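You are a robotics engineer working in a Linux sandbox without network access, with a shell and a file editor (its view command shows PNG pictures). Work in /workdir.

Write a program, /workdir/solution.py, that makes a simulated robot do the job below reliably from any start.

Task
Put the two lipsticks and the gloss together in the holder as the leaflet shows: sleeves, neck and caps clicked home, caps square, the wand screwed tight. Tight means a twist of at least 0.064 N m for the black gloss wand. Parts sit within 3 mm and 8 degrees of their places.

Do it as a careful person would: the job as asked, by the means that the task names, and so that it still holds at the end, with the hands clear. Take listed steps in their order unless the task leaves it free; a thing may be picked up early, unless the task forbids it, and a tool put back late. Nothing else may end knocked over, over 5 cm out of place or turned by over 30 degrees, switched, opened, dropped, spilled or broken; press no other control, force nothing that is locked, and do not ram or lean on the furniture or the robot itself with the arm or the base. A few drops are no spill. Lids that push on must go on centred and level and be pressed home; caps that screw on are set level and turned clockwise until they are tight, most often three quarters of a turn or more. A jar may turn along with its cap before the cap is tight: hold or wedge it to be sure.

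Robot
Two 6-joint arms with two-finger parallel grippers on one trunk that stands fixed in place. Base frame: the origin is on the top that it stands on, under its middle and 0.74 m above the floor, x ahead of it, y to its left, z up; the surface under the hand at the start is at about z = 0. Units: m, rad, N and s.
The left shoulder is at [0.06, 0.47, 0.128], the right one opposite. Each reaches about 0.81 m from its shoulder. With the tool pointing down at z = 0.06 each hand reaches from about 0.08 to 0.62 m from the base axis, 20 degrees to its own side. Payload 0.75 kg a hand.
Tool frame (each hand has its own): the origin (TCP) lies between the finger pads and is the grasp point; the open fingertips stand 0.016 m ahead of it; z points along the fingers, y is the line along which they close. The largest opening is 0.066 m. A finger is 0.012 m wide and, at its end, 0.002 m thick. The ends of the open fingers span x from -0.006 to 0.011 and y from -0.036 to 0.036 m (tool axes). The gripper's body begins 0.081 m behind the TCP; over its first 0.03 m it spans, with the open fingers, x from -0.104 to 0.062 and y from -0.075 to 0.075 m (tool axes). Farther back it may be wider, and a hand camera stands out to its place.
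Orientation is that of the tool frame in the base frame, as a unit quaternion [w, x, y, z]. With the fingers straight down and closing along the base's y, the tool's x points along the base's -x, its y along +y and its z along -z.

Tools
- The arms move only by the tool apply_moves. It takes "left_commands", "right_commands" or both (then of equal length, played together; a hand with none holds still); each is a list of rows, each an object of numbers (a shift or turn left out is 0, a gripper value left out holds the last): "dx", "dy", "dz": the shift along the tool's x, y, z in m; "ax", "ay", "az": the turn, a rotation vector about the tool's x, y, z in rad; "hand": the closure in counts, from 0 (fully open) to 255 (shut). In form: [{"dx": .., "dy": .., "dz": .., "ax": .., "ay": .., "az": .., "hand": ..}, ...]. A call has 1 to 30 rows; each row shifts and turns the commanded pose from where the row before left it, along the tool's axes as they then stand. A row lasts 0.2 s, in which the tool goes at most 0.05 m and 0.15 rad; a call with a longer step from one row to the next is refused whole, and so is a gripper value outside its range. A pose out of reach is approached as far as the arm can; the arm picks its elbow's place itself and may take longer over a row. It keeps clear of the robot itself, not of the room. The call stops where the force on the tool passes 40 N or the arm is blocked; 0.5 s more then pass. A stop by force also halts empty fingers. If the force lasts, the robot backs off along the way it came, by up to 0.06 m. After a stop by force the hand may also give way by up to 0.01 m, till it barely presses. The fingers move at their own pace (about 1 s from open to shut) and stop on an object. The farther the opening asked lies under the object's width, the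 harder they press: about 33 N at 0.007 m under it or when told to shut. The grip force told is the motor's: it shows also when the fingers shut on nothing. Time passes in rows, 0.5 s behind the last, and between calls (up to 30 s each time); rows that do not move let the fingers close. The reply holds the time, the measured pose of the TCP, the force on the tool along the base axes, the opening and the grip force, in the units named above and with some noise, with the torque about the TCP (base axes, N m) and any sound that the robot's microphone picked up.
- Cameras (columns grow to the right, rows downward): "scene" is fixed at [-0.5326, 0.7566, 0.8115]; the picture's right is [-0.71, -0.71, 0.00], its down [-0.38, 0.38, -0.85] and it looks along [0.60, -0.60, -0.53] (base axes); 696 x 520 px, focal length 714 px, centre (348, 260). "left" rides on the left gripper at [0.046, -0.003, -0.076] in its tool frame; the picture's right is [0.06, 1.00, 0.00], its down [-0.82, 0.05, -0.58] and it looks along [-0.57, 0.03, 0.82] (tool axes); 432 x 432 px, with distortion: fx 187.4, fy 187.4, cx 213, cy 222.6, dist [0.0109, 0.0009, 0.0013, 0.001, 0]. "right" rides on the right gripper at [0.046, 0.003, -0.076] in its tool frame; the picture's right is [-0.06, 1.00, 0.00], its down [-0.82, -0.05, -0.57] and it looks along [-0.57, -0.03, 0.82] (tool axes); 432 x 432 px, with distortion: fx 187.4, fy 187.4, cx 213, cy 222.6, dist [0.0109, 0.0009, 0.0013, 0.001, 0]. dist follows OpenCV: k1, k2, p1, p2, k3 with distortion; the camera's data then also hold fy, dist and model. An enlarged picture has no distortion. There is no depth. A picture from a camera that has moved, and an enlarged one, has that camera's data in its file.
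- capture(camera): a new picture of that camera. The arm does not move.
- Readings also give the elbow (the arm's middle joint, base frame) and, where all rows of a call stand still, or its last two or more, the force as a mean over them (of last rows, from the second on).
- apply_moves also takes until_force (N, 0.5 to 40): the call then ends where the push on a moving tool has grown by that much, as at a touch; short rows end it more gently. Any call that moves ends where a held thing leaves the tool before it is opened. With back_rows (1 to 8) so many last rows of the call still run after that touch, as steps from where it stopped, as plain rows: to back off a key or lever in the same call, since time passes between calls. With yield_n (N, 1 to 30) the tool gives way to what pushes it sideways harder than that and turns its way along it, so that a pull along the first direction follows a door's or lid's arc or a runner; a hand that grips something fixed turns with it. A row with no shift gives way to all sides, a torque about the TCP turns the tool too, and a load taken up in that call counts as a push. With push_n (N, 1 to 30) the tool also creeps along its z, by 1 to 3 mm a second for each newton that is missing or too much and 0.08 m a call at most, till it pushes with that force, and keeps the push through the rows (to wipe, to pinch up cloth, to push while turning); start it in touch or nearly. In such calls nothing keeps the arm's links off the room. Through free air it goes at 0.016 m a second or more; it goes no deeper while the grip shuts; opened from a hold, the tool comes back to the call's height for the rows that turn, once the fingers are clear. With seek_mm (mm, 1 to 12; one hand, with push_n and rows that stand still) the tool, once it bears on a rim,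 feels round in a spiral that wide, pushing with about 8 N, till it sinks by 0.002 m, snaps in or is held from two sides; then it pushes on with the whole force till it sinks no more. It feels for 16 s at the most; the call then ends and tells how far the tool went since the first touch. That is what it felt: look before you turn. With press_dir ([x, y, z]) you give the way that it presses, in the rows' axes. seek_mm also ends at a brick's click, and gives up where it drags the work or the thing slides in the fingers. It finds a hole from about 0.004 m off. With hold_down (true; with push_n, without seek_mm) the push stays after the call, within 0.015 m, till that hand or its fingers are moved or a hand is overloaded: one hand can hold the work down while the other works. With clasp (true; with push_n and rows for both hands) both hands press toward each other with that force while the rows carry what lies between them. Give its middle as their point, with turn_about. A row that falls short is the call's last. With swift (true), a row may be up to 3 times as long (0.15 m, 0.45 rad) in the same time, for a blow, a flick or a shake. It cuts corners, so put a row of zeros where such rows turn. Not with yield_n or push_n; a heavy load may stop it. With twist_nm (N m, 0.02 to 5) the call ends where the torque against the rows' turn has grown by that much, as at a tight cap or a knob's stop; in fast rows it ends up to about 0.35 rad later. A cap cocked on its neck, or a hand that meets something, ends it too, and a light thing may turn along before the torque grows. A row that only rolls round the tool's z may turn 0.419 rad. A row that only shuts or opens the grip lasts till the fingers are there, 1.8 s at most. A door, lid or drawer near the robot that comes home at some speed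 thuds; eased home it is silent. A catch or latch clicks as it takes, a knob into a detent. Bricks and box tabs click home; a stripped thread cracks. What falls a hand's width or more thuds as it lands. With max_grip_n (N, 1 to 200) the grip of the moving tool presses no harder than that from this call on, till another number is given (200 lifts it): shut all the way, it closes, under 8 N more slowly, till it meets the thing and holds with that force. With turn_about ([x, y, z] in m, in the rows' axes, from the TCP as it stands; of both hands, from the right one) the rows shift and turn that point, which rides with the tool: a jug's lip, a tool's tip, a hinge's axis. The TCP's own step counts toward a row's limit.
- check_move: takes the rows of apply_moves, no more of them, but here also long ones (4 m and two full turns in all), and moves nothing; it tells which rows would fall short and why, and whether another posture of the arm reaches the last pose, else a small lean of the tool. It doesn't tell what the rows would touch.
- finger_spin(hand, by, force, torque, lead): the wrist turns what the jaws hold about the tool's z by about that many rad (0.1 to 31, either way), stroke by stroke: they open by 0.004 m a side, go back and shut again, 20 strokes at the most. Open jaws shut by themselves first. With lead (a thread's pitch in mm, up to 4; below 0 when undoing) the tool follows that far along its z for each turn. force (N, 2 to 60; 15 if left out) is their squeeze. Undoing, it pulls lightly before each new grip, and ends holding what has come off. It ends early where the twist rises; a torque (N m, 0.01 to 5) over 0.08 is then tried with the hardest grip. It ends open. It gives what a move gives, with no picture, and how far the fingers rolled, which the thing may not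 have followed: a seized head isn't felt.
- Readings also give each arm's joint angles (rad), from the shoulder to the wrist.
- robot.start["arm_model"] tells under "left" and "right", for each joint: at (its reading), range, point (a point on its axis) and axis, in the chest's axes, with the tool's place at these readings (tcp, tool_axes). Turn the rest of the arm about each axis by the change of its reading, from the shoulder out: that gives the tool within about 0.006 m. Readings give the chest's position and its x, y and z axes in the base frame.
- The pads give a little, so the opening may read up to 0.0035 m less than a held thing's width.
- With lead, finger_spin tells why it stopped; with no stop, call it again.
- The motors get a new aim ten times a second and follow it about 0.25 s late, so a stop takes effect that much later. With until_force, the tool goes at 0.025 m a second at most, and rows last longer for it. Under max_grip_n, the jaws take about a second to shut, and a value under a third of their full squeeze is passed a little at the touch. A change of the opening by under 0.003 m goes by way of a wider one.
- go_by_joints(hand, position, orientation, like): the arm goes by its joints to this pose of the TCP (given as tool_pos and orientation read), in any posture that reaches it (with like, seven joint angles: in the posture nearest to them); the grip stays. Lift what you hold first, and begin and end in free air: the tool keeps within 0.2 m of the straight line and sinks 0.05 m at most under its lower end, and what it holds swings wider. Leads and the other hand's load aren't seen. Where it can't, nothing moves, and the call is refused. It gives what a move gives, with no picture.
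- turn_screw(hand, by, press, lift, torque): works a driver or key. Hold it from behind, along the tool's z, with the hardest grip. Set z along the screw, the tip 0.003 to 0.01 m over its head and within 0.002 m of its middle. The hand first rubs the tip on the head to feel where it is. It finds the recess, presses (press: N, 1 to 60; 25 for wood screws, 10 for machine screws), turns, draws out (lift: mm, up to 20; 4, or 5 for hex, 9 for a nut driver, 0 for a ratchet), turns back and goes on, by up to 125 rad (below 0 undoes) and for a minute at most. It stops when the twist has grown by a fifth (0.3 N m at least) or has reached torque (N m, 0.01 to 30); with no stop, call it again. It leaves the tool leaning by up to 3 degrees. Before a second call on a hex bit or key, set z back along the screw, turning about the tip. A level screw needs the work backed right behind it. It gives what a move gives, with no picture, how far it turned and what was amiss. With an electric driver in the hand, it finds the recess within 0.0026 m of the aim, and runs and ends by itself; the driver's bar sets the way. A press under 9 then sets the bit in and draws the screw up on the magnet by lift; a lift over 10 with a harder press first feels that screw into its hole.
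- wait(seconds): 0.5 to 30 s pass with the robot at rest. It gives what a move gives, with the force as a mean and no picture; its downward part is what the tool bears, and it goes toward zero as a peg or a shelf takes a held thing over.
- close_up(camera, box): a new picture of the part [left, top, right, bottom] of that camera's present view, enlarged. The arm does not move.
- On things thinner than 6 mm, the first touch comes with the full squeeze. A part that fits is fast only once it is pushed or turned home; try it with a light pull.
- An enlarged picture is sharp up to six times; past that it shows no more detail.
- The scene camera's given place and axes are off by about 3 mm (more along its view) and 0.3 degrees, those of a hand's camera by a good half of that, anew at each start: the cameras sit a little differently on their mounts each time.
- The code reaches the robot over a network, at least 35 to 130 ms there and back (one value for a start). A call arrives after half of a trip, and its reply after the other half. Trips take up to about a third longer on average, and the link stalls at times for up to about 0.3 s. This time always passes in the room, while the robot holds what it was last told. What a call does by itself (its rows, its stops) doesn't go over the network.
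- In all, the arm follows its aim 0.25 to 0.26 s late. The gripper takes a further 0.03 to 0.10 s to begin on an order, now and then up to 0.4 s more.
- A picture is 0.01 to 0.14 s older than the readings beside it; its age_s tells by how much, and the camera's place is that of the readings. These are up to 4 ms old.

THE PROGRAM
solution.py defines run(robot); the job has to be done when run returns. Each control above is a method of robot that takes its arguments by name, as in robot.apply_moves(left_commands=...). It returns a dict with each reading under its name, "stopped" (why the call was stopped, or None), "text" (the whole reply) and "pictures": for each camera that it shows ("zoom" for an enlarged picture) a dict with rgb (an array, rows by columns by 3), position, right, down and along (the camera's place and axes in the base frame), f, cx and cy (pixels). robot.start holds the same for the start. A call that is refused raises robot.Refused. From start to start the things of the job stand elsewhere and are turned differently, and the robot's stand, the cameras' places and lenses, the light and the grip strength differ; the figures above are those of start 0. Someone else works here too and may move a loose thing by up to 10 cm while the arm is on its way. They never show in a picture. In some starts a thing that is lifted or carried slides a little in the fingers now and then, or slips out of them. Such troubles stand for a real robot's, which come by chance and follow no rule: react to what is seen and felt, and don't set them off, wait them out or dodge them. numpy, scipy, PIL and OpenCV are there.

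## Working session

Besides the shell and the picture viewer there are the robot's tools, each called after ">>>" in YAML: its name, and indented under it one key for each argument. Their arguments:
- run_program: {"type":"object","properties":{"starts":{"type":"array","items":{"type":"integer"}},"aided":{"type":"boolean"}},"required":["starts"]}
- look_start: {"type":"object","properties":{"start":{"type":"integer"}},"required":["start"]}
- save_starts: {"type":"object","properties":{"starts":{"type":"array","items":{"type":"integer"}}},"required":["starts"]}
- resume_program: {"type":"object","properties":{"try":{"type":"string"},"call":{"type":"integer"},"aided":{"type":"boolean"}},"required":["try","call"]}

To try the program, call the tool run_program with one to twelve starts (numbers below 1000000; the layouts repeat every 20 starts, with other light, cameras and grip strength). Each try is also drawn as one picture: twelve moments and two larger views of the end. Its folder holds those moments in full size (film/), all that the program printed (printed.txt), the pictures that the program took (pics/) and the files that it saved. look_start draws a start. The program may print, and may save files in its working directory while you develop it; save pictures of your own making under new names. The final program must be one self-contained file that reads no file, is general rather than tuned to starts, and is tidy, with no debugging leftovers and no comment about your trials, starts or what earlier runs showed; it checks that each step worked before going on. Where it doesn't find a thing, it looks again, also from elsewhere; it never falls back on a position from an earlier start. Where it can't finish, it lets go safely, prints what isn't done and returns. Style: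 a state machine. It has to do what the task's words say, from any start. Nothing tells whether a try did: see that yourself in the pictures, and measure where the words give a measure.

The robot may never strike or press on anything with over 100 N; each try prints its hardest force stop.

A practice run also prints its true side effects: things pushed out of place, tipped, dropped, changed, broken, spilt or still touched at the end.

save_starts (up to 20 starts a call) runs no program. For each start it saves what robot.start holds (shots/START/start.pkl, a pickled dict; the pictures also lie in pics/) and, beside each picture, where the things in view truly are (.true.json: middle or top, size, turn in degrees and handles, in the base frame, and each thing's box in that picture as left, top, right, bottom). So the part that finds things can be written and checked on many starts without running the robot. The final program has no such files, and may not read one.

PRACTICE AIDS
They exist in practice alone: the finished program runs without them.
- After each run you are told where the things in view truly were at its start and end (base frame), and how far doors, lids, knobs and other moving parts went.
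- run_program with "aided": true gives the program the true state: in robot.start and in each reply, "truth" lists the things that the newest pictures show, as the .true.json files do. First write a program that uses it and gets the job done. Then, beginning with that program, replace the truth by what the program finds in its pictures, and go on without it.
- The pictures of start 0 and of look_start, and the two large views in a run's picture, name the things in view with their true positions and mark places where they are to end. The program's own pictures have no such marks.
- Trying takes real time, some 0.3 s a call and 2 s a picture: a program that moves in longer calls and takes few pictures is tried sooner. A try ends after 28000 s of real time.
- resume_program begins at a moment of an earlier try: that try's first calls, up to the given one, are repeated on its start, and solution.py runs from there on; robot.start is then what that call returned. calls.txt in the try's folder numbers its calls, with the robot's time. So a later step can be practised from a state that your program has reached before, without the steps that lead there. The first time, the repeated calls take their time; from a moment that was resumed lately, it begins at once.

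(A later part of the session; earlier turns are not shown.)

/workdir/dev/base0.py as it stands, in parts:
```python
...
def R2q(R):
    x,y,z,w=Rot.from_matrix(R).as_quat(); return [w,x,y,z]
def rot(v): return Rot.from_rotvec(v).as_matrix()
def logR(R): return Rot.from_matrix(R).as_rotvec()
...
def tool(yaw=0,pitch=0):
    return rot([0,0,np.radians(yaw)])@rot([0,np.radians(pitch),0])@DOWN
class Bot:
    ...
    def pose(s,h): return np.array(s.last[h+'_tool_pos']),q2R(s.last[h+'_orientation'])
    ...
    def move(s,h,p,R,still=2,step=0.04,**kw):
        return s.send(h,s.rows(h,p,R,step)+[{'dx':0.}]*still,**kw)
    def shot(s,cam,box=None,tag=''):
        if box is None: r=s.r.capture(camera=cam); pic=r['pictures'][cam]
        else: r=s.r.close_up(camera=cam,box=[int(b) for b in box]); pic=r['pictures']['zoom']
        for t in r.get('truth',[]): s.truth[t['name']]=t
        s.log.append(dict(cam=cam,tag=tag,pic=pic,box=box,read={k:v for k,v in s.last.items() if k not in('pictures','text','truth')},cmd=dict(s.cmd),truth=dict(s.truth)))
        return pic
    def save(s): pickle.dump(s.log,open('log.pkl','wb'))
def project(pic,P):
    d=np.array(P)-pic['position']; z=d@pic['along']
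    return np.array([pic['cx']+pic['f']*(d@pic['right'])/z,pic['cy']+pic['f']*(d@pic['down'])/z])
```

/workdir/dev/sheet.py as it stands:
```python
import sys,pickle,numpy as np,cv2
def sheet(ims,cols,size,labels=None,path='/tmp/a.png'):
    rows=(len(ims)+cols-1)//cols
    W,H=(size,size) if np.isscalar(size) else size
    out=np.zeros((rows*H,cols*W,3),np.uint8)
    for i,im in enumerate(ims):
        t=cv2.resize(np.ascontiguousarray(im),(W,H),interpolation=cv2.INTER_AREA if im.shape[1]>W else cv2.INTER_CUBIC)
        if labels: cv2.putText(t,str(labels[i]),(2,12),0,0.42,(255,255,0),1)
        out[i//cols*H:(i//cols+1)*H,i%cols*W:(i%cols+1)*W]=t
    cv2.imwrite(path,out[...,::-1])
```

View /tmp/a0.png

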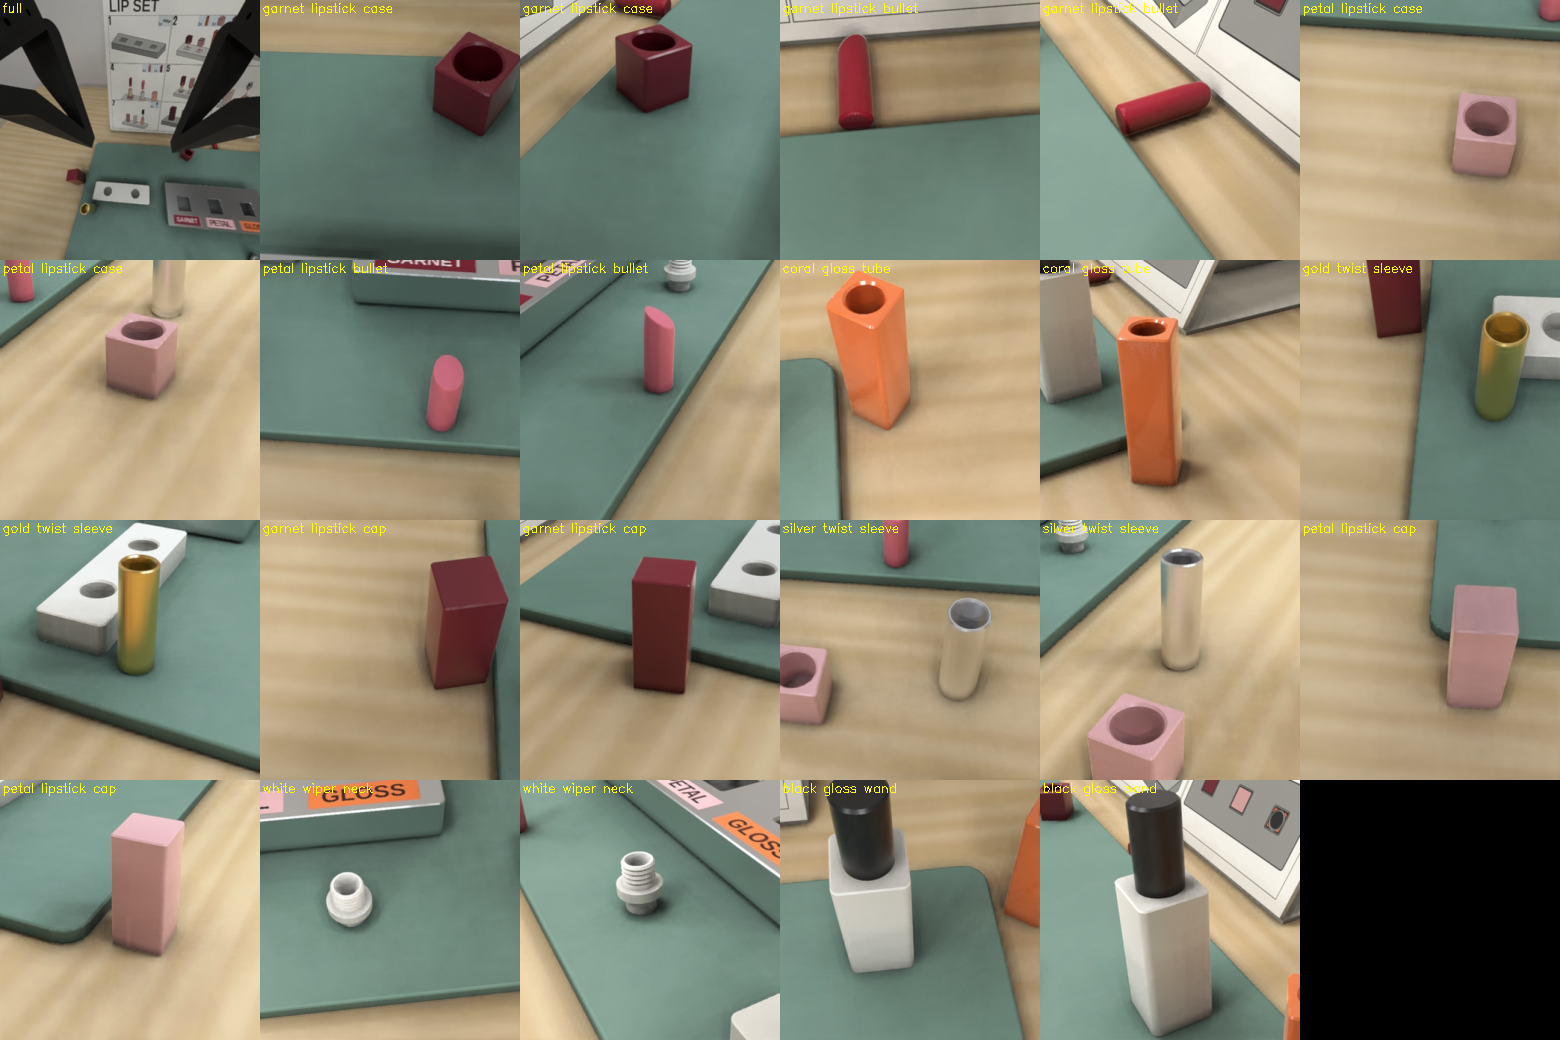

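View /tmp/a15.png

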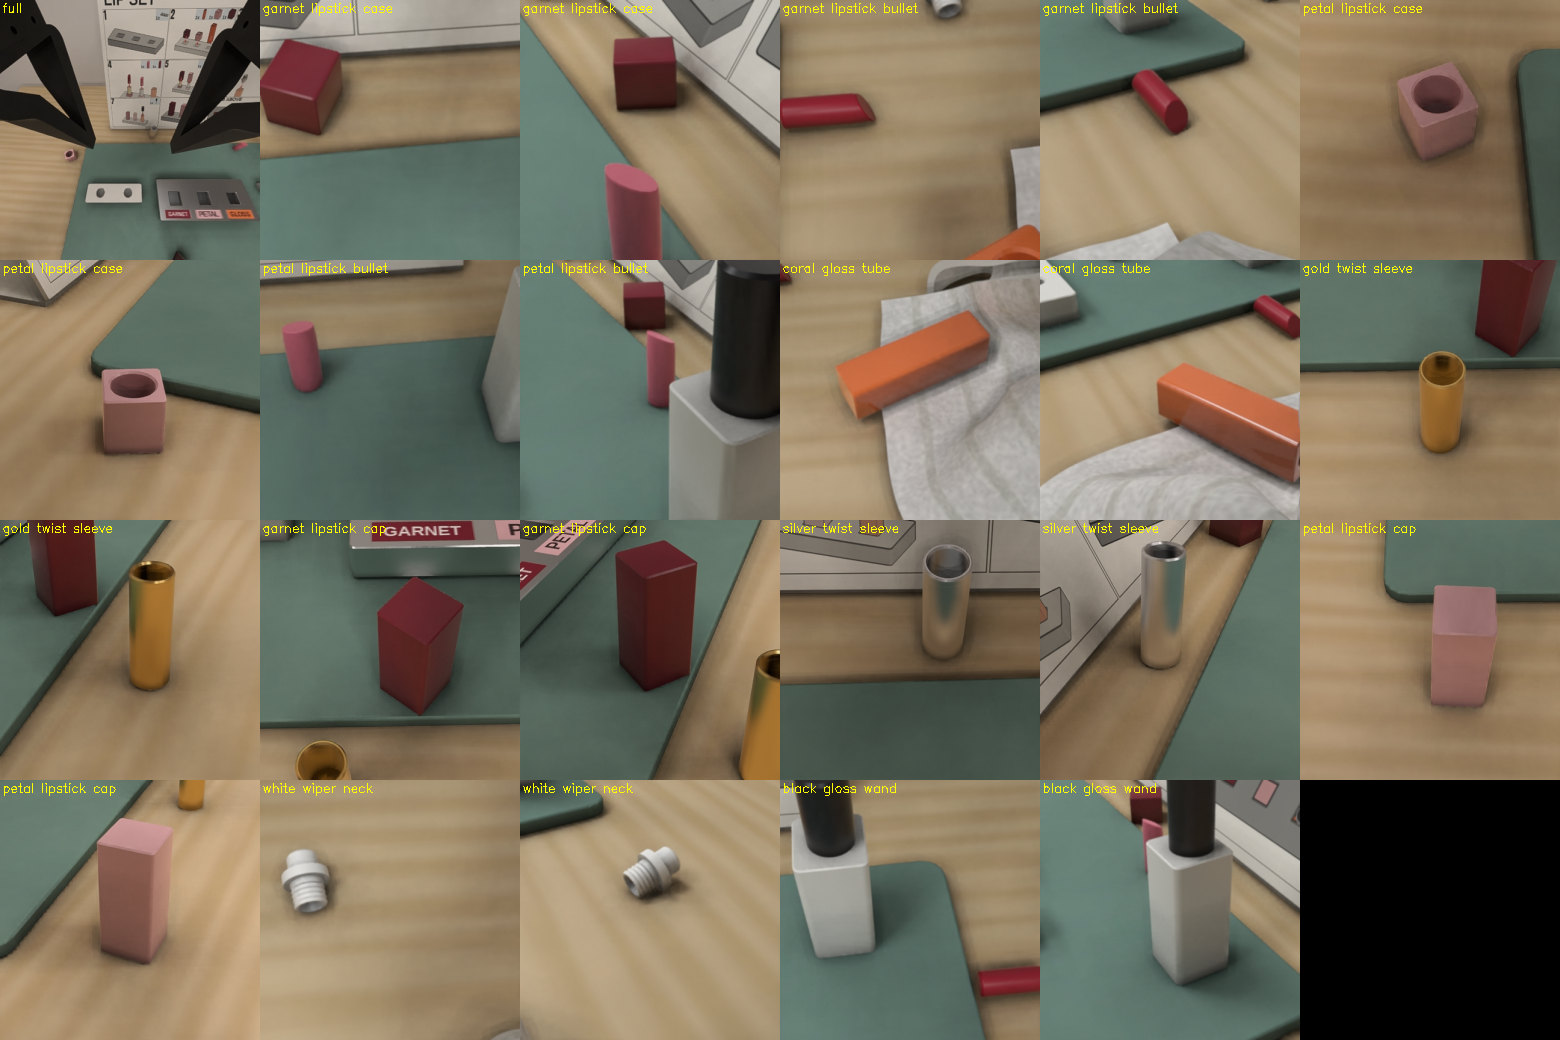

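```bash
cd /workdir/dev && cat > ex2.py <<'EOF'
def run(robot):
    b=Bot(robot)
    T=dict(b.truth)
    for h,sg in(('left',1),('right',-1)):
        b.move(h,[0.3,0.3*sg,0.22],tool())
        b.move(h,[0.30,0.50*sg,0.22],tool())
    sc=b.shot('scene')
    B=np.array(T['green work board']['centre']); B[2]=0
    for off in ([0,0,0.02],[0,0.19,0.02],[0,-0.19,0.02],[0.06,-0.19,0.02],[-0.06,0.2,0],[0.06,0.2,0],[-0.06,-0.2,0]):
        u=project(sc,B+off); w=90
        b.shot('scene',[u[0]-w,u[1]-w*0.75,u[0]+w,u[1]+w*0.75],'board')
    for n,t in T.items():
        if n.split()[-1] in('cloth','leaflet','board','holder'): continue
        u=project(sc,t['centre']); w=58
        b.shot('scene',[u[0]-w,u[1]-w*0.75,u[0]+w,u[1]+w*0.75],n)
    b.save()
EOF
cat base0.py ex2.py > ../solution.py
```

```text
(no output)
```

>>> run_program:
  starts: [1,6]
  aided: true

```text
start 1: the program ran to its end; ended at 9 s after 23 calls; force stops 0; side effects: none; picture: runs/004_start1/film.png
truly, at the start (base frame, m): garnet lipstick case middle [0.384, -0.122, 0.02], turned 41.0 degrees; garnet lipstick bullet middle [0.398, 0.02, 0.026], turned 17.0 degrees; petal lipstick case middle [0.367, -0.074, 0.02], turned 85.0 degrees; petal lipstick bullet middle [0.131, -0.061, 0.018], turned 179.0 degrees; coral gloss tube middle [0.131, -0.28, 0.01], turned 12.0 degrees; gold twist sleeve middle [0.242, 0.225, 0.024], turned -130.0 degrees; garnet lipstick cap middle [0.439, 0.064, 0.026], turned 46.0 degrees; silver twist sleeve middle [0.145, -0.123, 0.008], turned -90.0 degrees; petal lipstick cap middle [0.221, 0.018, 0.034], turned -160.0 degrees; white wiper neck middle [0.321, -0.368, 0.011], turned 6.0 degrees; black gloss wand middle [0.38, -0.275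, 0.06], turned 90.0 degrees; steel lipstick holder middle [0.29, -0.06, 0.019], turned -90.0 degrees; green work board middle [0.3, -0.06, 0.035], turned -90.0 degrees; lip set leaflet middle [0.565, -0.06, 0.133], turned -90.0 degrees; white wash cloth middle [0.255, -0.492, 0.019]
truly, at the end (base frame, m): garnet lipstick case middle [0.384, -0.122, 0.02], turned 41.0 degrees; garnet lipstick bullet middle [0.398, 0.02, 0.026], turned 17.0 degrees; petal lipstick case middle [0.367, -0.074, 0.02], turned 85.0 degrees; petal lipstick bullet middle [0.131, -0.061, 0.018], turned 179.0 degrees; coral gloss tube middle [0.131, -0.28, 0.01], turned 12.0 degrees; gold twist sleeve middle [0.242, 0.225, 0.024], turned -130.0 degrees; garnet lipstick cap middle [0.439, 0.064, 0.026], turned 46.0 degrees; silver twist sleeve middle [0.145, -0.123, 0.008], turned -90.0 degrees; petal lipstick cap middle [0.221, 0.018, 0.034], turned -160.0 degrees; white wiper neck middle [0.321, -0.368, 0.011], turned 6.0 degrees; black gloss wand middle [0.38, -0.275, 0.06], turned 90.0 degrees; white wash cloth middle [0.255, -0.492, 0.019]; lilac tray middle [0.39, -0.755, 0.018], turned -90.0 degrees; white tray middle [0.075, -0.712, 0.018], turned -90.0 degrees

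start 6: the program ran to its end; ended at 9 s after 23 calls; force stops 0; side effects: none; picture: runs/004_start6/film.png
truly, at the start (base frame, m): garnet lipstick case middle [0.136, 0.241, 0.012], turned 149.0 degrees; garnet lipstick bullet middle [0.221, -0.073, 0.026], turned 6.0 degrees; petal lipstick case middle [0.257, 0.251, 0.02], turned 151.0 degrees; petal lipstick bullet middle [0.201, -0.217, 0.026], turned 14.0 degrees; coral gloss tube middle [0.389, -0.135, 0.041], turned -56.0 degrees; gold twist sleeve middle [0.151, 0.153, 0.024], turned -82.0 degrees; garnet lipstick cap middle [0.381, -0.095, 0.034], turned -62.0 degrees; silver twist sleeve middle [0.194, 0.038, 0.032], turned 160.0 degrees; petal lipstick cap middle [0.108, 0.191, 0.026], turned 15.0 degrees; white wiper neck middle [0.455, -0.216, 0.008], turned 59.0 degrees; black gloss wand middle [0.38, -0.225, 0.06], turned 90.0 degrees; steel lipstick holder middle [0.29, -0.01, 0.019], turned -90.0 degrees; green work board middle [0.3, -0.01, 0.035], turned -90.0 degrees; lip set leaflet middle [0.536, 0.007, 0.133], turned -89.0 degrees; white wash cloth middle [0.255, -0.442, 0.019]
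truly, at the end (base frame, m): garnet lipstick case middle [0.136, 0.241, 0.012], turned 149.0 degrees; garnet lipstick bullet middle [0.221, -0.073, 0.026], turned 6.0 degrees; petal lipstick case middle [0.257, 0.251, 0.02], turned 151.0 degrees; petal lipstick bullet middle [0.201, -0.217, 0.026], turned 14.0 degrees; coral gloss tube middle [0.389, -0.135, 0.041], turned -56.0 degrees; gold twist sleeve middle [0.151, 0.153, 0.024], turned -82.0 degrees; garnet lipstick cap middle [0.381, -0.095, 0.034], turned -62.0 degrees; silver twist sleeve middle [0.194, 0.038, 0.032], turned 160.0 degrees; petal lipstick cap middle [0.108, 0.191, 0.026], turned 15.0 degrees; white wiper neck middle [0.455, -0.216, 0.008], turned 59.0 degrees; black gloss wand middle [0.38, -0.225, 0.06], turned 90.0 degrees; white wash cloth middle [0.255, -0.442, 0.019]; lilac tray middle [0.39, -0.705, 0.018], turned -90.0 degrees; white tray middle [0.075, -0.662, 0.018], turned -90.0 degrees
```

```bash
cd /workdir/dev; cat > rect.py <<'EOF'
from base0 import *
from sheet import *
def rectify(pic,x0,x1,y0,y1,z,res):
    xs=np.arange(x1,x0,-res); ys=np.arange(y1,y0,-res)
    X,Y=np.meshgrid(xs,ys,indexing='ij'); P=np.stack([X,Y,np.full_like(X,z)],-1)-pic['position']
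    d=P@pic['along']; u=pic['cx']+pic['f']*(P@pic['right'])/d-0.5; v=pic['cy']+pic['f']*(P@pic['down'])/d-0.5
    return cv2.remap(pic['rgb'],u.astype('f'),v.astype('f'),cv2.INTER_CUBIC)
EOF
python3 -c "
from rect import *
L=pickle.load(open('../runs/004_start1/log.pkl','rb'))
L6=pickle.load(open('../runs/004_start6/log.pkl','rb'))
sheet([L[1]['pic']['rgb'],L[3]['pic']['rgb'],L6[1]['pic']['rgb'],L6[4]['pic']['rgb']],2,(696,520))
"
```

```text
(no output)
```

View /tmp/a.png

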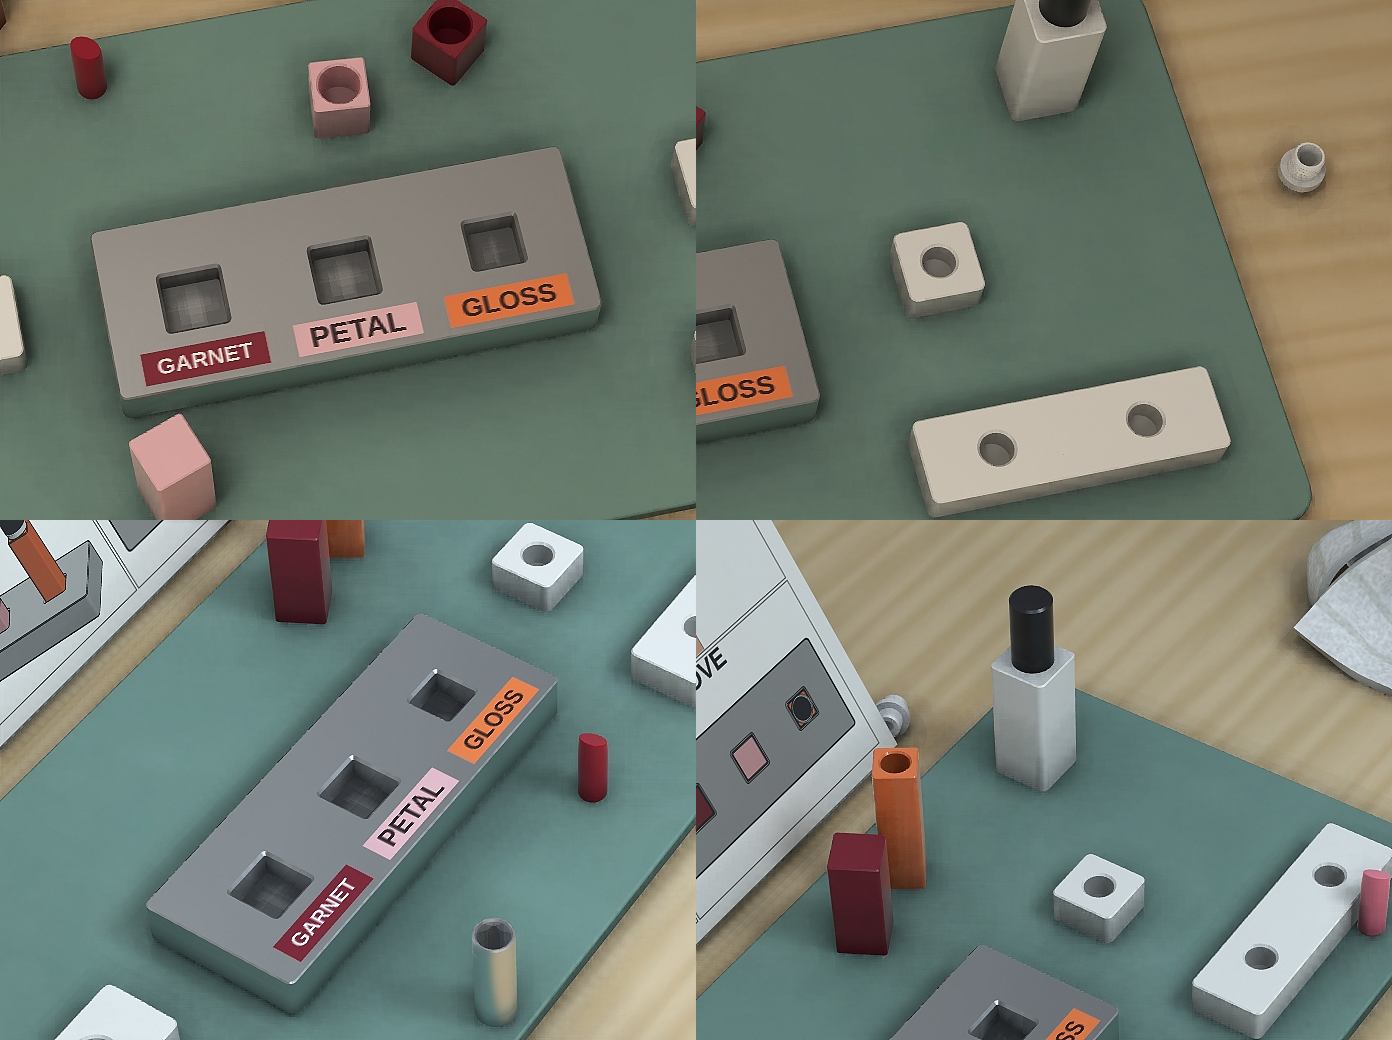

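```bash
cd /workdir/dev; python3 -c "
from rect import *
L=pickle.load(open('../runs/004_start1/log.pkl','rb'))
def grid(im,x1,y1,res,step=0.01):
    im=im.copy()
    for i in range(0,im.shape[0],int(round(step/res))):
        cv2.line(im,(0,i),(12,i),(255,255,0),1); cv2.putText(im,'%d'%round((x1-i*res)*1000),(14,i+4),0,0.35,(255,255,0))
    for j in range(0,im.shape[1],int(round(step/res))):
        cv2.line(im,(j,0),(j,12),(255,255,0),1); cv2.putText(im,'%d'%round((y1-j*res)*1000),(j-10,24),0,0.35,(255,255,0))
    return im
r=0.00025
a=grid(rectify(L[1]['pic'],0.30-0.06,0.30+0.04,-0.06-0.1,-0.06+0.1,0.03,r)[:400,:800],0.04,0.1,r)
b=grid(rectify(L[3]['pic'],0.30-0.11,0.30+0.04,-0.06-0.28,-0.06-0.08,0.022,r)[:600,:800],0.04,-0.08,r)
c=grid(rectify(L[2]['pic'],0.30-0.06,0.30+0.04,-0.06+0.08,-0.06+0.28,0.022,r)[:400,:800],0.04,0.28,r)
d=grid(rectify(L[4]['pic'],0.30-0.02,0.30+0.13,-0.06-0.28,-0.06-0.08,0.07,r)[:600,:800],0.13,-0.08,r)
cv2.imwrite('/tmp/a.png',np.hstack([np.vstack([a,b]),np.vstack([c,d])])[...,::-1])
"
```

```text
(no output)
```

View /tmp/a.png

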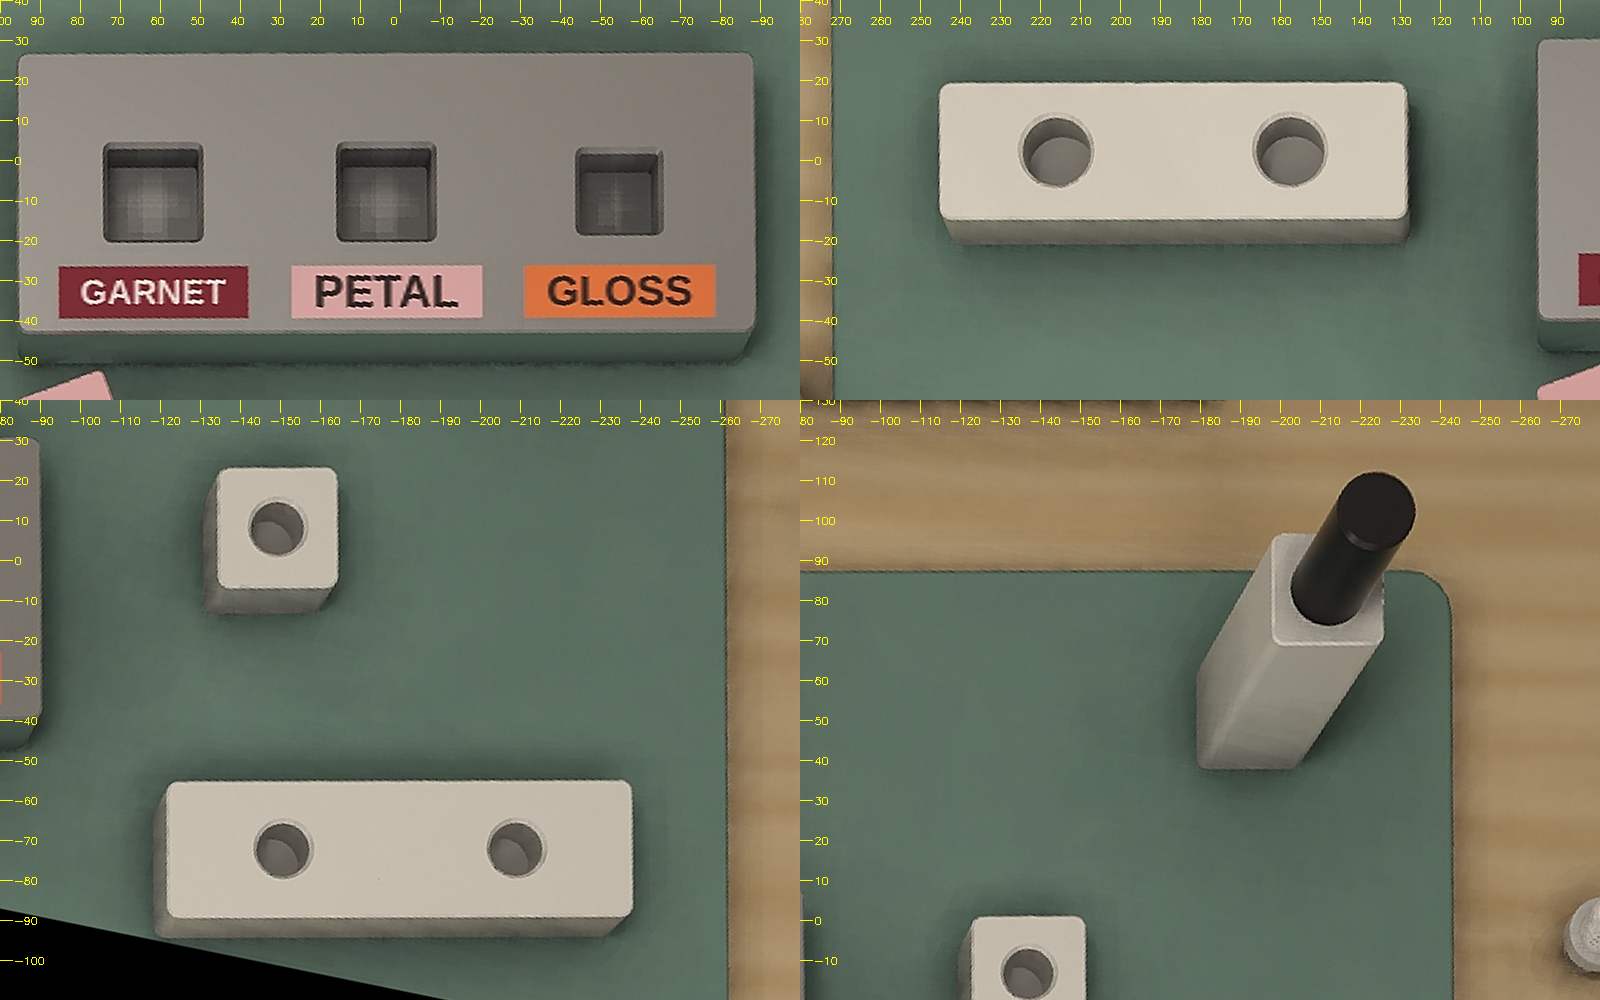

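```bash
cd /workdir/dev && cat >> base0.py <<'EOF'
SIDE={'left':-1,'right':1}
UP_ARM,FORE,HANDL,CRANK=0.3059,0.3,0.1998,0.196
def Rz(a): c,s=np.cos(a),np.sin(a); return np.array([[c,-s,0],[s,c,0],[0,0,1.]])
def Ry(a): c,s=np.cos(a),np.sin(a); return np.array([[c,0,s],[0,1.,0],[-s,0,c]])
def shoulder(h): return np.array([0.06,-0.47*SIDE[h],0.128])
def fk(h,q):
    s=SIDE[h]; A=Rz(s*q[0]); F=A@Ry(q[1]+q[2])
    W=shoulder(h)+UP_ARM*(A@Ry(q[1]+CRANK))[:,2]+FORE*F[:,2]
    R=F@Rz(s*q[3])@Ry(q[4])@Rz(s*q[5])
    return W+HANDL*R[:,2],R
def ik(h,p,R,margin=0.012):
    s=SIDE[h]; w=np.array(p)-HANDL*R[:,2]-shoulder(h); d=np.linalg.norm(w)
    if d>UP_ARM+FORE-margin or d<0.15: return None
    az=np.arctan2(w[1],w[0]); lean=np.arctan2(np.hypot(w[0],w[1]),w[2])
    a=np.arccos((UP_ARM**2+d*d-FORE**2)/(2*UP_ARM*d)); b=np.arccos((FORE**2+d*d-UP_ARM**2)/(2*FORE*d))
    q1=lean-a-CRANK; q2=lean+b-q1
    M=(Rz(az)@Ry(q1+q2)).T@R
    q4=np.arccos(np.clip(M[2,2],-1,1)); q3=np.arctan2(M[1,2],M[0,2]); q5=np.arctan2(M[2,1],-M[2,0])
    return np.array([s*az,q1,q2,s*q3,q4,s*q5])
def six(r,h): return np.delete(np.array(r[h+'_joint angles']),2)
EOF
cat > ex3.py <<'EOF'
def run(robot):
    b=Bot(robot); rng=np.random.default_rng(1)
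    T=dict(b.truth); B=np.array(T['green work board']['centre'])
    for h,sg in(('left',1),('right',-1)):
        b.move(h,[0.3,0.3*sg,0.22],tool())
        b.move(h,[0.27,0.45*sg,0.22],tool())
    for h,sg in(('left',1),('right',-1)):
        r=robot.go_by_joints(hand=h,position=[0.27,0.3*sg,0.22],orientation=R2q(tool())); b.last=r; b.cmd[h]=(np.array([0.27,0.3*sg,0.22]),tool())
        n=0
        while n<26:
            yaw=rng.uniform(-130,50)*sg; pitch=rng.choice([0,0,rng.uniform(-25,25)]); R=tool(yaw,pitch)
            p=np.array([rng.uniform(0.12,0.42),sg*rng.uniform(-0.1,0.3),rng.uniform(0.15,0.21)])
            cam=p+R@[0.046,0,-0.076]; d=R@[-0.1,0,1]; g=cam-d*cam[2]/d[2]
            if abs(g[0]-B[0])>0.1 or abs(g[1]-B[1])>0.22 or (p+R@[-0.104,0,-0.1])[0]>0.47: continue
            p0,R0=b.cmd[h]; w=logR(R0.T@R)
            qs=[ik(h,p0+(p-p0)*t,R0@rot(w*t)) for t in np.linspace(0,1,10)]
            if any(q is None or q[4]>2.1 or abs(q[5])>2.9 for q in qs): continue
            b.move(h,p,R,still=3); n+=1
            b.shot(h,[0,0,432,432],'kin')
            print(h,np.degrees(six(b.last,h)-qs[-1]),b.pose(h)[0]-p)
        b.move(h,[0.27,0.3*sg,0.22],tool()); b.move(h,[0.27,0.45*sg,0.22],tool())
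    b.save()
EOF
cat base0.py ex3.py > ../solution.py; python3 -c "
from base0 import *
for h,q in (('left',[0.88837,0.19635,1.32593,-0.0007,1.62944,0.88628]),('left',[1.091, 0.204, 1.506, -0.48, 1.241, 1.208]),('right',[0.607, -0.066, 1.67, 0.002, 1.564, 0.607])):
    p,R=fk(h,q); print(p,np.array(R2q(R)),ik(h,p,R))
"
```

```text
[0.3216 0.1483 0.2254] [-0.0029  0.001   1.      0.0041] [ 0.8884  0.1963  1.3259 -0.0007  1.6294  0.8863]
[0.3484 0.1049 0.1931] [ 0.2488 -0.0014  0.9685  0.0102] [ 1.091  0.204  1.506 -0.48   1.241  1.208]
[ 0.3343 -0.279   0.2216] [-0.0114  0.      0.9999 -0.0067] [ 0.607 -0.066  1.67   0.002  1.564  0.607]
```

>>> run_program:
  starts: [2,9,28]
  aided: true

```text
start 2: the program ran to its end; ended at 185 s after 114 calls; force stops 0; side effects: none; picture: runs/005_start2/film.png
truly, at the start (base frame, m): garnet lipstick case middle [0.372, 0.2, 0.02], turned 31.0 degrees; garnet lipstick bullet middle [0.37, -0.122, 0.026], turned 139.0 degrees; petal lipstick case middle [0.127, -0.021, 0.012], turned -28.0 degrees; petal lipstick bullet middle [0.153, 0.103, 0.018], turned -139.0 degrees; coral gloss tube middle [0.438, -0.183, 0.033], turned -152.0 degrees; gold twist sleeve middle [0.386, 0.028, 0.032], turned 132.0 degrees; garnet lipstick cap middle [0.353, 0.107, 0.034], turned 89.0 degrees; silver twist sleeve middle [0.161, 0.231, 0.024], turned -112.0 degrees; petal lipstick cap middle [0.32, 0.252, 0.034], turned 81.0 degrees; white wiper neck middle [0.173, -0.062, 0.011], turned -179.0 degrees; black gloss wand middle [0.38, -0.225, 0.06], turned 90.0 degrees; steel lipstick holder middle [0.29, -0.01, 0.019], turned -90.0 degrees; green work board middle [0.3, -0.01, 0.035], turned -90.0 degrees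; lip set leaflet middle [0.565, -0.01, 0.133], turned -90.0 degrees; white wash cloth middle [0.255, -0.442, 0.019]
truly, at the end (base frame, m): garnet lipstick case middle [0.372, 0.2, 0.02], turned 31.0 degrees; garnet lipstick bullet middle [0.37, -0.122, 0.026], turned 139.0 degrees; petal lipstick case middle [0.127, -0.021, 0.012], turned -28.0 degrees; petal lipstick bullet middle [0.153, 0.103, 0.018], turned -139.0 degrees; coral gloss tube middle [0.438, -0.183, 0.033], turned -152.0 degrees; gold twist sleeve middle [0.386, 0.028, 0.032], turned 132.0 degrees; garnet lipstick cap middle [0.353, 0.107, 0.034], turned 89.0 degrees; silver twist sleeve middle [0.161, 0.231, 0.024], turned -112.0 degrees; petal lipstick cap middle [0.32, 0.252, 0.034], turned 81.0 degrees; white wiper neck middle [0.173, -0.062, 0.011], turned -179.0 degrees; black gloss wand middle [0.38, -0.225, 0.06], turned 90.0 degrees; white wash cloth middle [0.255, -0.442, 0.019]; lilac tray middle [0.39, -0.705, 0.018], turned -90.0 degrees; white tray middle [0.075, -0.662, 0.018], turned -90.0 degrees
 -0.0125 -0.615 ] [ 0.0016 -0.0015 -0.0186]
left [-0.2347  1.9912 -0.1535  0.0414 -0.0515 -0.6668] [ 0.0028 -0.0016 -0.0103]
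left [ 0.2828  0.4236  0.4832 -0.3596 -0.0465 -0.2108] [-0.0016  0.001  -0.0052]
left [-0.1949  0.3332  0.6093  0.2865 -0.0597 -0.1755] [-0.0001  0.0021 -0.0058]
left [-0.1407  2.1101 -0.0925  0.      0.2976 -0.0737] [ 0.0016 -0.0007 -0.0136]
right [-0.1949  0.0654  1.0556  0.1719 -0.0663  0.0495] [-0.002  -0.0038 -0.0054]
right [ 0.2224  0.042   0.8197 -0.4008 -0.1675 -0.2938] [-0.002  -0.0016 -0.0045]
right [-0.1503  0.6845 -0.0463  0.2454  0.0941 -0.0703] [ 0.0007  0.     -0.0059]
right [ 0.125   2.5788 -0.5612  0.      0.2403 -0.0502] [ 0.0031  0.0033 -0.0141]
right [-0.3073  0.0614  1.0571  0.3675 -0.4122  0.224 ] [-0.0002 -0.0027 -0.0047]
right [ 0.4015  0.4298  0.5467 -0.1719  0.3647  0.3983] [-0.0037 -0.0009 -0.0065]
right [-0.071   2.3093 -0.1575  0.      0.3352 -0.1886] [ 0.0014  0.0009 -0.015 ]
right [-0.4159  0.3912  0.3778  0.3798 -0.0904 -0.5326] [ 0.002  -0.0019 -0.0058]
right [ 0.263   0.4379  0.525  -0.1146 -0.0228  0.3175] [-0.0022  0.0003 -0.0066]
right [-0.2155  2.5067  0.7062  0.1719 -0.2102 -0.5269] [ 0.001  -0.0014 -0.0258]
right [-0.3395  1.7908 -0.0461  0.      0.1694 -0.0341] [ 0.0023  0.0004 -0.0105]
right [ 0.0984  0.1451  1.0917 -0.2624 -0.4992  0.128 ] [-0.0008 -0.0003 -0.0073]
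right [ 0.1482  2.0821 -0.1231  0.1146 -0.3887 -0.3804] [ 0.0011  0.0029 -0.0117]
right [-0.065  -0.0081  1.2163  0.     -0.4401  0.3065] [-0.0013 -0.0026 -0.0068]
right [-0.1971  0.2753  0.9219 -0.1146 -0.429  -0.3815] [ 0.0006 -0.0025 -0.0073]
right [-0.0602  2.2369  0.5442  0.1727 -0.0771  0.0653] [-0.0005 -0.0009 -0.0255]
right [-0.1775  2.5574  0.0985  0.4288 -0.0245 -0.3438] [ 0.0004  0.0001 -0.0212]
right [ 0.1534  2.1351  1.2505 -0.2856 -0.8365  0.2681] [-0.0011 -0.001  -0.0242]
right [ 0.0659 -0.0825  1.163   0.0277 -0.7762 -0.4019] [-0.0017 -0.001  -0.0051]
right [ 0.2751  0.2563  0.6629  0.0901 -0.3556  0.3261] [-0.0025  0.0001 -0.005 ]
right [-0.3066  0.162   0.8874  0.2617 -0.5009 -0.4624] [ 0.001  -0.0017 -0.0062]
right [ 0.2492  1.7582  0.7163 -0.1146 -0.7896  0.403 ] [-0.0002  0.0025 -0.0175]
right [-0.0547  1.8836  0.3197  0.1873 -0.2828 -0.7727] [ 0.0008  0.0011 -0.0124]
right [-0.1088 -0.0483  1.312   0.2865 -0.7247  0.1366] [-0.0007 -0.0005 -0.0066]
right [ 0.2397  2.2873  0.8775  0.     -0.735   0.3312] [-0.0021  0.0009 -0.0245]
right [-0.2676  1.8219  0.6121  0.     -0.348  -0.5865] [ 0.0007 -0.001  -0.0137]

start 9: the program ran to its end; ended at 190 s after 114 calls; force stops 0; side effects: none; picture: runs/005_start9/film.png
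truly, at the start (base frame, m): garnet lipstick case middle [0.188, 0.07, 0.02], turned -36.0 degrees; garnet lipstick bullet middle [0.444, 0.023, 0.018], turned 106.0 degrees; petal lipstick case middle [0.383, -0.012, 0.02], turned -32.0 degrees; petal lipstick bullet middle [0.381, -0.084, 0.026], turned 132.0 degrees; coral gloss tube middle [0.365, -0.273, 0.041], turned 158.0 degrees; gold twist sleeve middle [0.416, 0.268, 0.024], turned 42.0 degrees; garnet lipstick cap middle [0.396, 0.107, 0.034], turned -46.0 degrees; silver twist sleeve middle [0.407, 0.048, 0.032], turned -87.0 degrees; petal lipstick cap middle [0.191, 0.121, 0.034], turned 122.0 degrees; white wiper neck middle [0.436, -0.017, 0.011], turned -164.0 degrees; black gloss wand middle [0.38, -0.225, 0.06], turned 90.0 degrees; steel lipstick holder middle [0.29, -0.01, 0.019], turned -90.0 degrees; green work board middle [0.3, -0.01, 0.035], turned -90.0 degrees; lip set leaflet middle [0.565, -0.01, 0.133], turned -90.0 degrees; white wash cloth middle [0.255, -0.442, 0.019]
truly, at the end (base frame, m): garnet lipstick case middle [0.188, 0.07, 0.02], turned -36.0 degrees; garnet lipstick bullet middle [0.444, 0.023, 0.018], turned 106.0 degrees; petal lipstick case middle [0.383, -0.012, 0.02], turned -32.0 degrees; petal lipstick bullet middle [0.381, -0.084, 0.026], turned 132.0 degrees; coral gloss tube middle [0.365, -0.273, 0.041], turned 158.0 degrees; gold twist sleeve middle [0.416, 0.268, 0.024], turned 42.0 degrees; garnet lipstick cap middle [0.396, 0.107, 0.034], turned -46.0 degrees; silver twist sleeve middle [0.407, 0.048, 0.032], turned -87.0 degrees; petal lipstick cap middle [0.191, 0.121, 0.034], turned 122.0 degrees; white wiper neck middle [0.436, -0.017, 0.011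], turned -164.0 degrees; black gloss wand middle [0.38, -0.225, 0.06], turned 90.0 degrees; white wash cloth middle [0.255, -0.442, 0.019]; lilac tray middle [0.39, -0.705, 0.018], turned -90.0 degrees; white tray middle [0.075, -0.662, 0.018], turned -90.0 degrees
 -0.1271 -0.615 ] [ 0.0024 -0.0016 -0.0182]
left [ 0.1663  1.9339 -0.0962 -0.3596 -0.1661 -0.0365] [ 0.0019 -0.002  -0.01  ]
left [ 0.2828  0.4809  0.3113 -0.1304 -0.0465 -0.3254] [-0.0015 -0.0002 -0.0054]
left [-0.1949  0.5051  0.3229  0.1719  0.1694 -0.0609] [ 0.0003  0.0012 -0.0057]
left [-0.4272  2.3966 -0.7801  0.      0.5841 -0.1883] [ 0.004  -0.0012 -0.0124]
right [-0.1949  0.0654  0.8264  0.1146  0.2202  0.336 ] [-0.0023 -0.0044 -0.0047]
right [-0.0068  0.3285  0.5332 -0.1717 -0.0529 -0.1792] [-0.001  -0.001  -0.0048]
right [-0.2649  0.2834  1.0424  0.36   -0.4216 -0.2422] [ 0.0003 -0.0023 -0.0082]
right [ 0.0104  1.8913  0.1263 -0.1719  0.0684  0.0644] [ 0.0016  0.0007 -0.013 ]
right [-0.1354  0.2333  0.656  -0.0336 -0.4122  0.224 ] [ 0.0006 -0.0016 -0.0051]
right [ 0.115   0.5443  0.4321 -0.5157  0.422   0.2264] [-0.0002 -0.0025 -0.0066]
right [-0.1855  2.1374  0.0144  0.1146  0.1634 -0.3605] [ 0.0016  0.0007 -0.0141]
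right [-0.1868 -0.0099  1.0653  0.3798 -0.6061 -0.0169] [ 0.0004 -0.002  -0.0064]
right [ 0.263   0.5525  0.525  -0.2865 -0.0801  0.1456] [-0.0018  0.0004 -0.0078]
right [-0.2155  2.3921  0.4198  0.1146 -0.0956 -0.2977] [ 0.0012 -0.0006 -0.0235]
right [-0.1676  1.5616  0.4696  0.1146  0.0548  0.0232] [ 0.0004 -0.0005 -0.0112]
right [ 0.1557 -0.084   1.6074 -0.377  -0.6711  0.2426] [-0.0013 -0.0003 -0.0076]
right [ 0.0336  1.6811  0.278   0.1146 -0.5606 -0.5523] [ 0.0004  0.0017 -0.0116]
right [-0.065   0.2211  0.9871  0.     -0.3255 -0.0373] [-0.0013 -0.0023 -0.0073]
right [-0.3117  0.1607  1.2657  0.1146 -0.5436 -0.3815] [ 0.0007 -0.0032 -0.0082]
right [-0.0602  2.1796  0.1431  0.1727  0.4386 -0.2211] [-0.0001 -0.0011 -0.0225]
right [-0.1775  2.2137  0.0985  0.085   0.1474 -0.3438] [ 0.001  -0.0006 -0.0179]
right [-0.1331  1.9059  0.964   0.0009 -0.4354 -0.2476] [ 0.0009 -0.0013 -0.0214]
right [ 0.3524  0.0321  1.2775 -0.1442 -0.7762 -0.0008] [-0.0026 -0.0013 -0.0062]
right [ 0.2178  0.0271  1.064   0.0901 -0.7566  0.3261] [-0.003  -0.0003 -0.0059]
right [-0.192   0.2766  1.002   0.2617 -0.6155 -0.3478] [ 0.0004 -0.0007 -0.0076]
right [ 0.0773  1.4718  0.4871 -0.     -0.2739  0.0592] [ 0.0001  0.0007 -0.014 ]
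right [-0.0547  1.8836  0.0906  0.13    0.1182 -0.5435] [ 0.0008  0.001  -0.0112]
right [-0.1088  0.2382  0.9682 -0.     -0.4382  0.1939] [-0.0001 -0.0011 -0.0074]
right [ 0.0678  2.2873  0.3046  0.1146 -0.1048 -0.0699] [-0.0009  0.0006 -0.0212]
right [-0.153   1.4208  0.4975  0.1146 -0.348  -0.3573] [ 0.     -0.0002 -0.0115]

start 28: the program ran to its end; ended at 187 s after 114 calls; force stops 0; side effects: none; picture: runs/005_start28/film.png
truly, at the start (base frame, m): garnet lipstick case middle [0.26, 0.247, 0.02], turned 140.0 degrees; garnet lipstick bullet middle [0.481, -0.023, 0.018], turned 65.0 degrees; petal lipstick case middle [0.399, 0.196, 0.02], turned -55.0 degrees; petal lipstick bullet middle [0.439, -0.297, 0.018], turned 9.0 degrees; coral gloss tube middle [0.272, 0.08, 0.041], turned 8.0 degrees; gold twist sleeve middle [0.219, 0.133, 0.024], turned 55.0 degrees; garnet lipstick cap middle [0.422, 0.056, 0.034], turned -90.0 degrees; silver twist sleeve middle [0.177, -0.028, 0.024], turned 155.0 degrees; petal lipstick cap middle [0.312, 0.179, 0.034], turned 136.0 degrees; white wiper neck middle [0.303, -0.242, 0.019], turned 173.0 degrees; black gloss wand middle [0.43, -0.225, 0.06], turned 90.0 degrees; steel lipstick holder middle [0.34, -0.01, 0.019], turned -90.0 degrees; green work board middle [0.35, -0.01, 0.035], turned -90.0 degrees; lip set leaflet middle [0.613, -0.032, 0.133], turned -91.0 degrees
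truly, at the end (base frame, m): garnet lipstick case middle [0.26, 0.247, 0.02], turned 140.0 degrees; garnet lipstick bullet middle [0.481, -0.023, 0.018], turned 65.0 degrees; petal lipstick case middle [0.399, 0.196, 0.02], turned -55.0 degrees; petal lipstick bullet middle [0.439, -0.297, 0.018], turned 9.0 degrees; coral gloss tube middle [0.272, 0.08, 0.041], turned 8.0 degrees; gold twist sleeve middle [0.219, 0.133, 0.024], turned 55.0 degrees; garnet lipstick cap middle [0.422, 0.056, 0.034], turned -90.0 degrees; silver twist sleeve middle [0.177, -0.028, 0.024], turned 155.0 degrees; petal lipstick cap middle [0.312, 0.179, 0.034], turned 136.0 degrees; white wiper neck middle [0.303, -0.242, 0.019], turned 173.0 degrees; black gloss wand middle [0.43, -0.225, 0.06], turned 90.0 degrees; white wash cloth middle [0.305, -0.442, 0.019]; white tray middle [0.125, -0.662, 0.018], turned -90.0 degrees; lilac tray middle [0.44, -0.705, 0.018], turned -90.0 degrees
506 -0.4915 -0.2461] [-0.0006  0.0017 -0.0069]
left [ 0.2057  0.6671  0.2385 -0.1719  0.2064  0.3175] [-0.0018 -0.0003 -0.0069]
left [-0.1009  2.7358  0.0187  0.      0.1909 -0.1831] [ 0.0011 -0.0001 -0.0237]
left [ 0.0984 -0.084   1.7793 -0.2624 -0.6711  0.0134] [-0.0009  0.001  -0.009 ]
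left [ 0.2215  2.513   0.185   0.1146 -0.4401 -0.0946] [-0.0002 -0.003  -0.0221]
right [-0.1971  0.2753  0.9219  0.     -0.1426  0.0196] [ 0.0006 -0.0034 -0.0072]
right [-0.2206  2.0374 -0.0976  0.1423 -0.2032 -0.23  ] [ 0.0025  0.0023 -0.0129]
right [ 0.2178  0.2563  0.6629 -0.0245 -0.241   0.4407] [-0.0021 -0.0008 -0.0046]
right [-0.192   0.3339  0.7155  0.2617 -0.0998 -0.2332] [-0.0002 -0.0014 -0.0072]
right [ 0.1346  1.6436  0.3152 -0.     -0.0448  0.0592] [-0.0006  0.0014 -0.0142]
right [ 0.0977  0.1971  0.9742  0.1146 -0.4604 -0.4132] [-0.0016 -0.0001 -0.007 ]
right [-0.2807  0.1236  1.312   0.1719 -0.6101 -0.6082] [ 0.001  -0.0018 -0.0077]
right [ 0.2397  2.8029 -0.383  -0.1146  0.1817  0.2166] [-0.      0.0026 -0.0218]
right [-0.2676  2.051  -0.19    0.1146  0.1677 -0.4719] [ 0.0017  0.0006 -0.0114]
right [-0.2494  0.3614  0.476   0.      0.1026 -0.0657] [ 0.0004 -0.0022 -0.005 ]
right [ 0.2811  0.241   0.7276 -0.1146 -0.1431  0.2325] [-0.003   0.0002 -0.0056]
right [-0.1753  0.2981  0.7685  0.5036 -0.0642 -0.4467] [-0.0008 -0.0017 -0.0074]
right [ 0.1118  0.65   -0.4068  0.      0.1812 -0.1464] [-0.0005  0.0013 -0.004 ]
right [ 0.2517  2.3093 -0.2153 -0.1146  0.2211  0.2745] [-0.0012  0.002  -0.018 ]
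right [ 0.1443  2.3073 -0.1326  0.      0.427  -0.3135] [-0.0008  0.0008 -0.0164]
right [-0.0017  0.0471  1.1157  0.     -0.3373 -0.2772] [-0.0015 -0.0018 -0.0061]
right [-0.1164  0.2338  0.825   0.3442 -0.2324 -0.3842] [-0.0004 -0.0017 -0.0055]
right [ 0.1337  2.281  -0.1979 -0.      0.0029  0.0752] [ 0.0008  0.0033 -0.0154]
right [-0.0966  0.4804 -0.317   0.0372  0.3163  0.0931] [ 0.0002  0.0005 -0.0023]
right [ 0.3016  2.0354 -0.4319 -0.5897  0.2349  0.3426] [ 0.0007  0.001  -0.0133]
right [-0.203   0.6587  0.7108  0.1863 -0.2655 -0.0282] [-0.0001 -0.001  -0.0082]
right [-0.0461  0.3602  0.4823  0.1146  0.0976 -0.2089] [-0.001 -0.001 -0.005]
right [ 0.2513  1.9268 -0.2148 -0.1167  0.2782 -0.1822] [ 0.0008  0.0019 -0.0103]
right [-0.1502  0.2943  0.5917  0.1146 -0.0032  0.0695] [ 0.001  -0.0017 -0.0058]
right [-0.0287  2.042  -0.0666  0.      0.1105 -0.0457] [ 0.0013  0.0008 -0.0154]
right [ 0.028   2.0245  0.0416  0.1719 -0.0374 -0.3255] [ 0.0007  0.0016 -0.0153]
```

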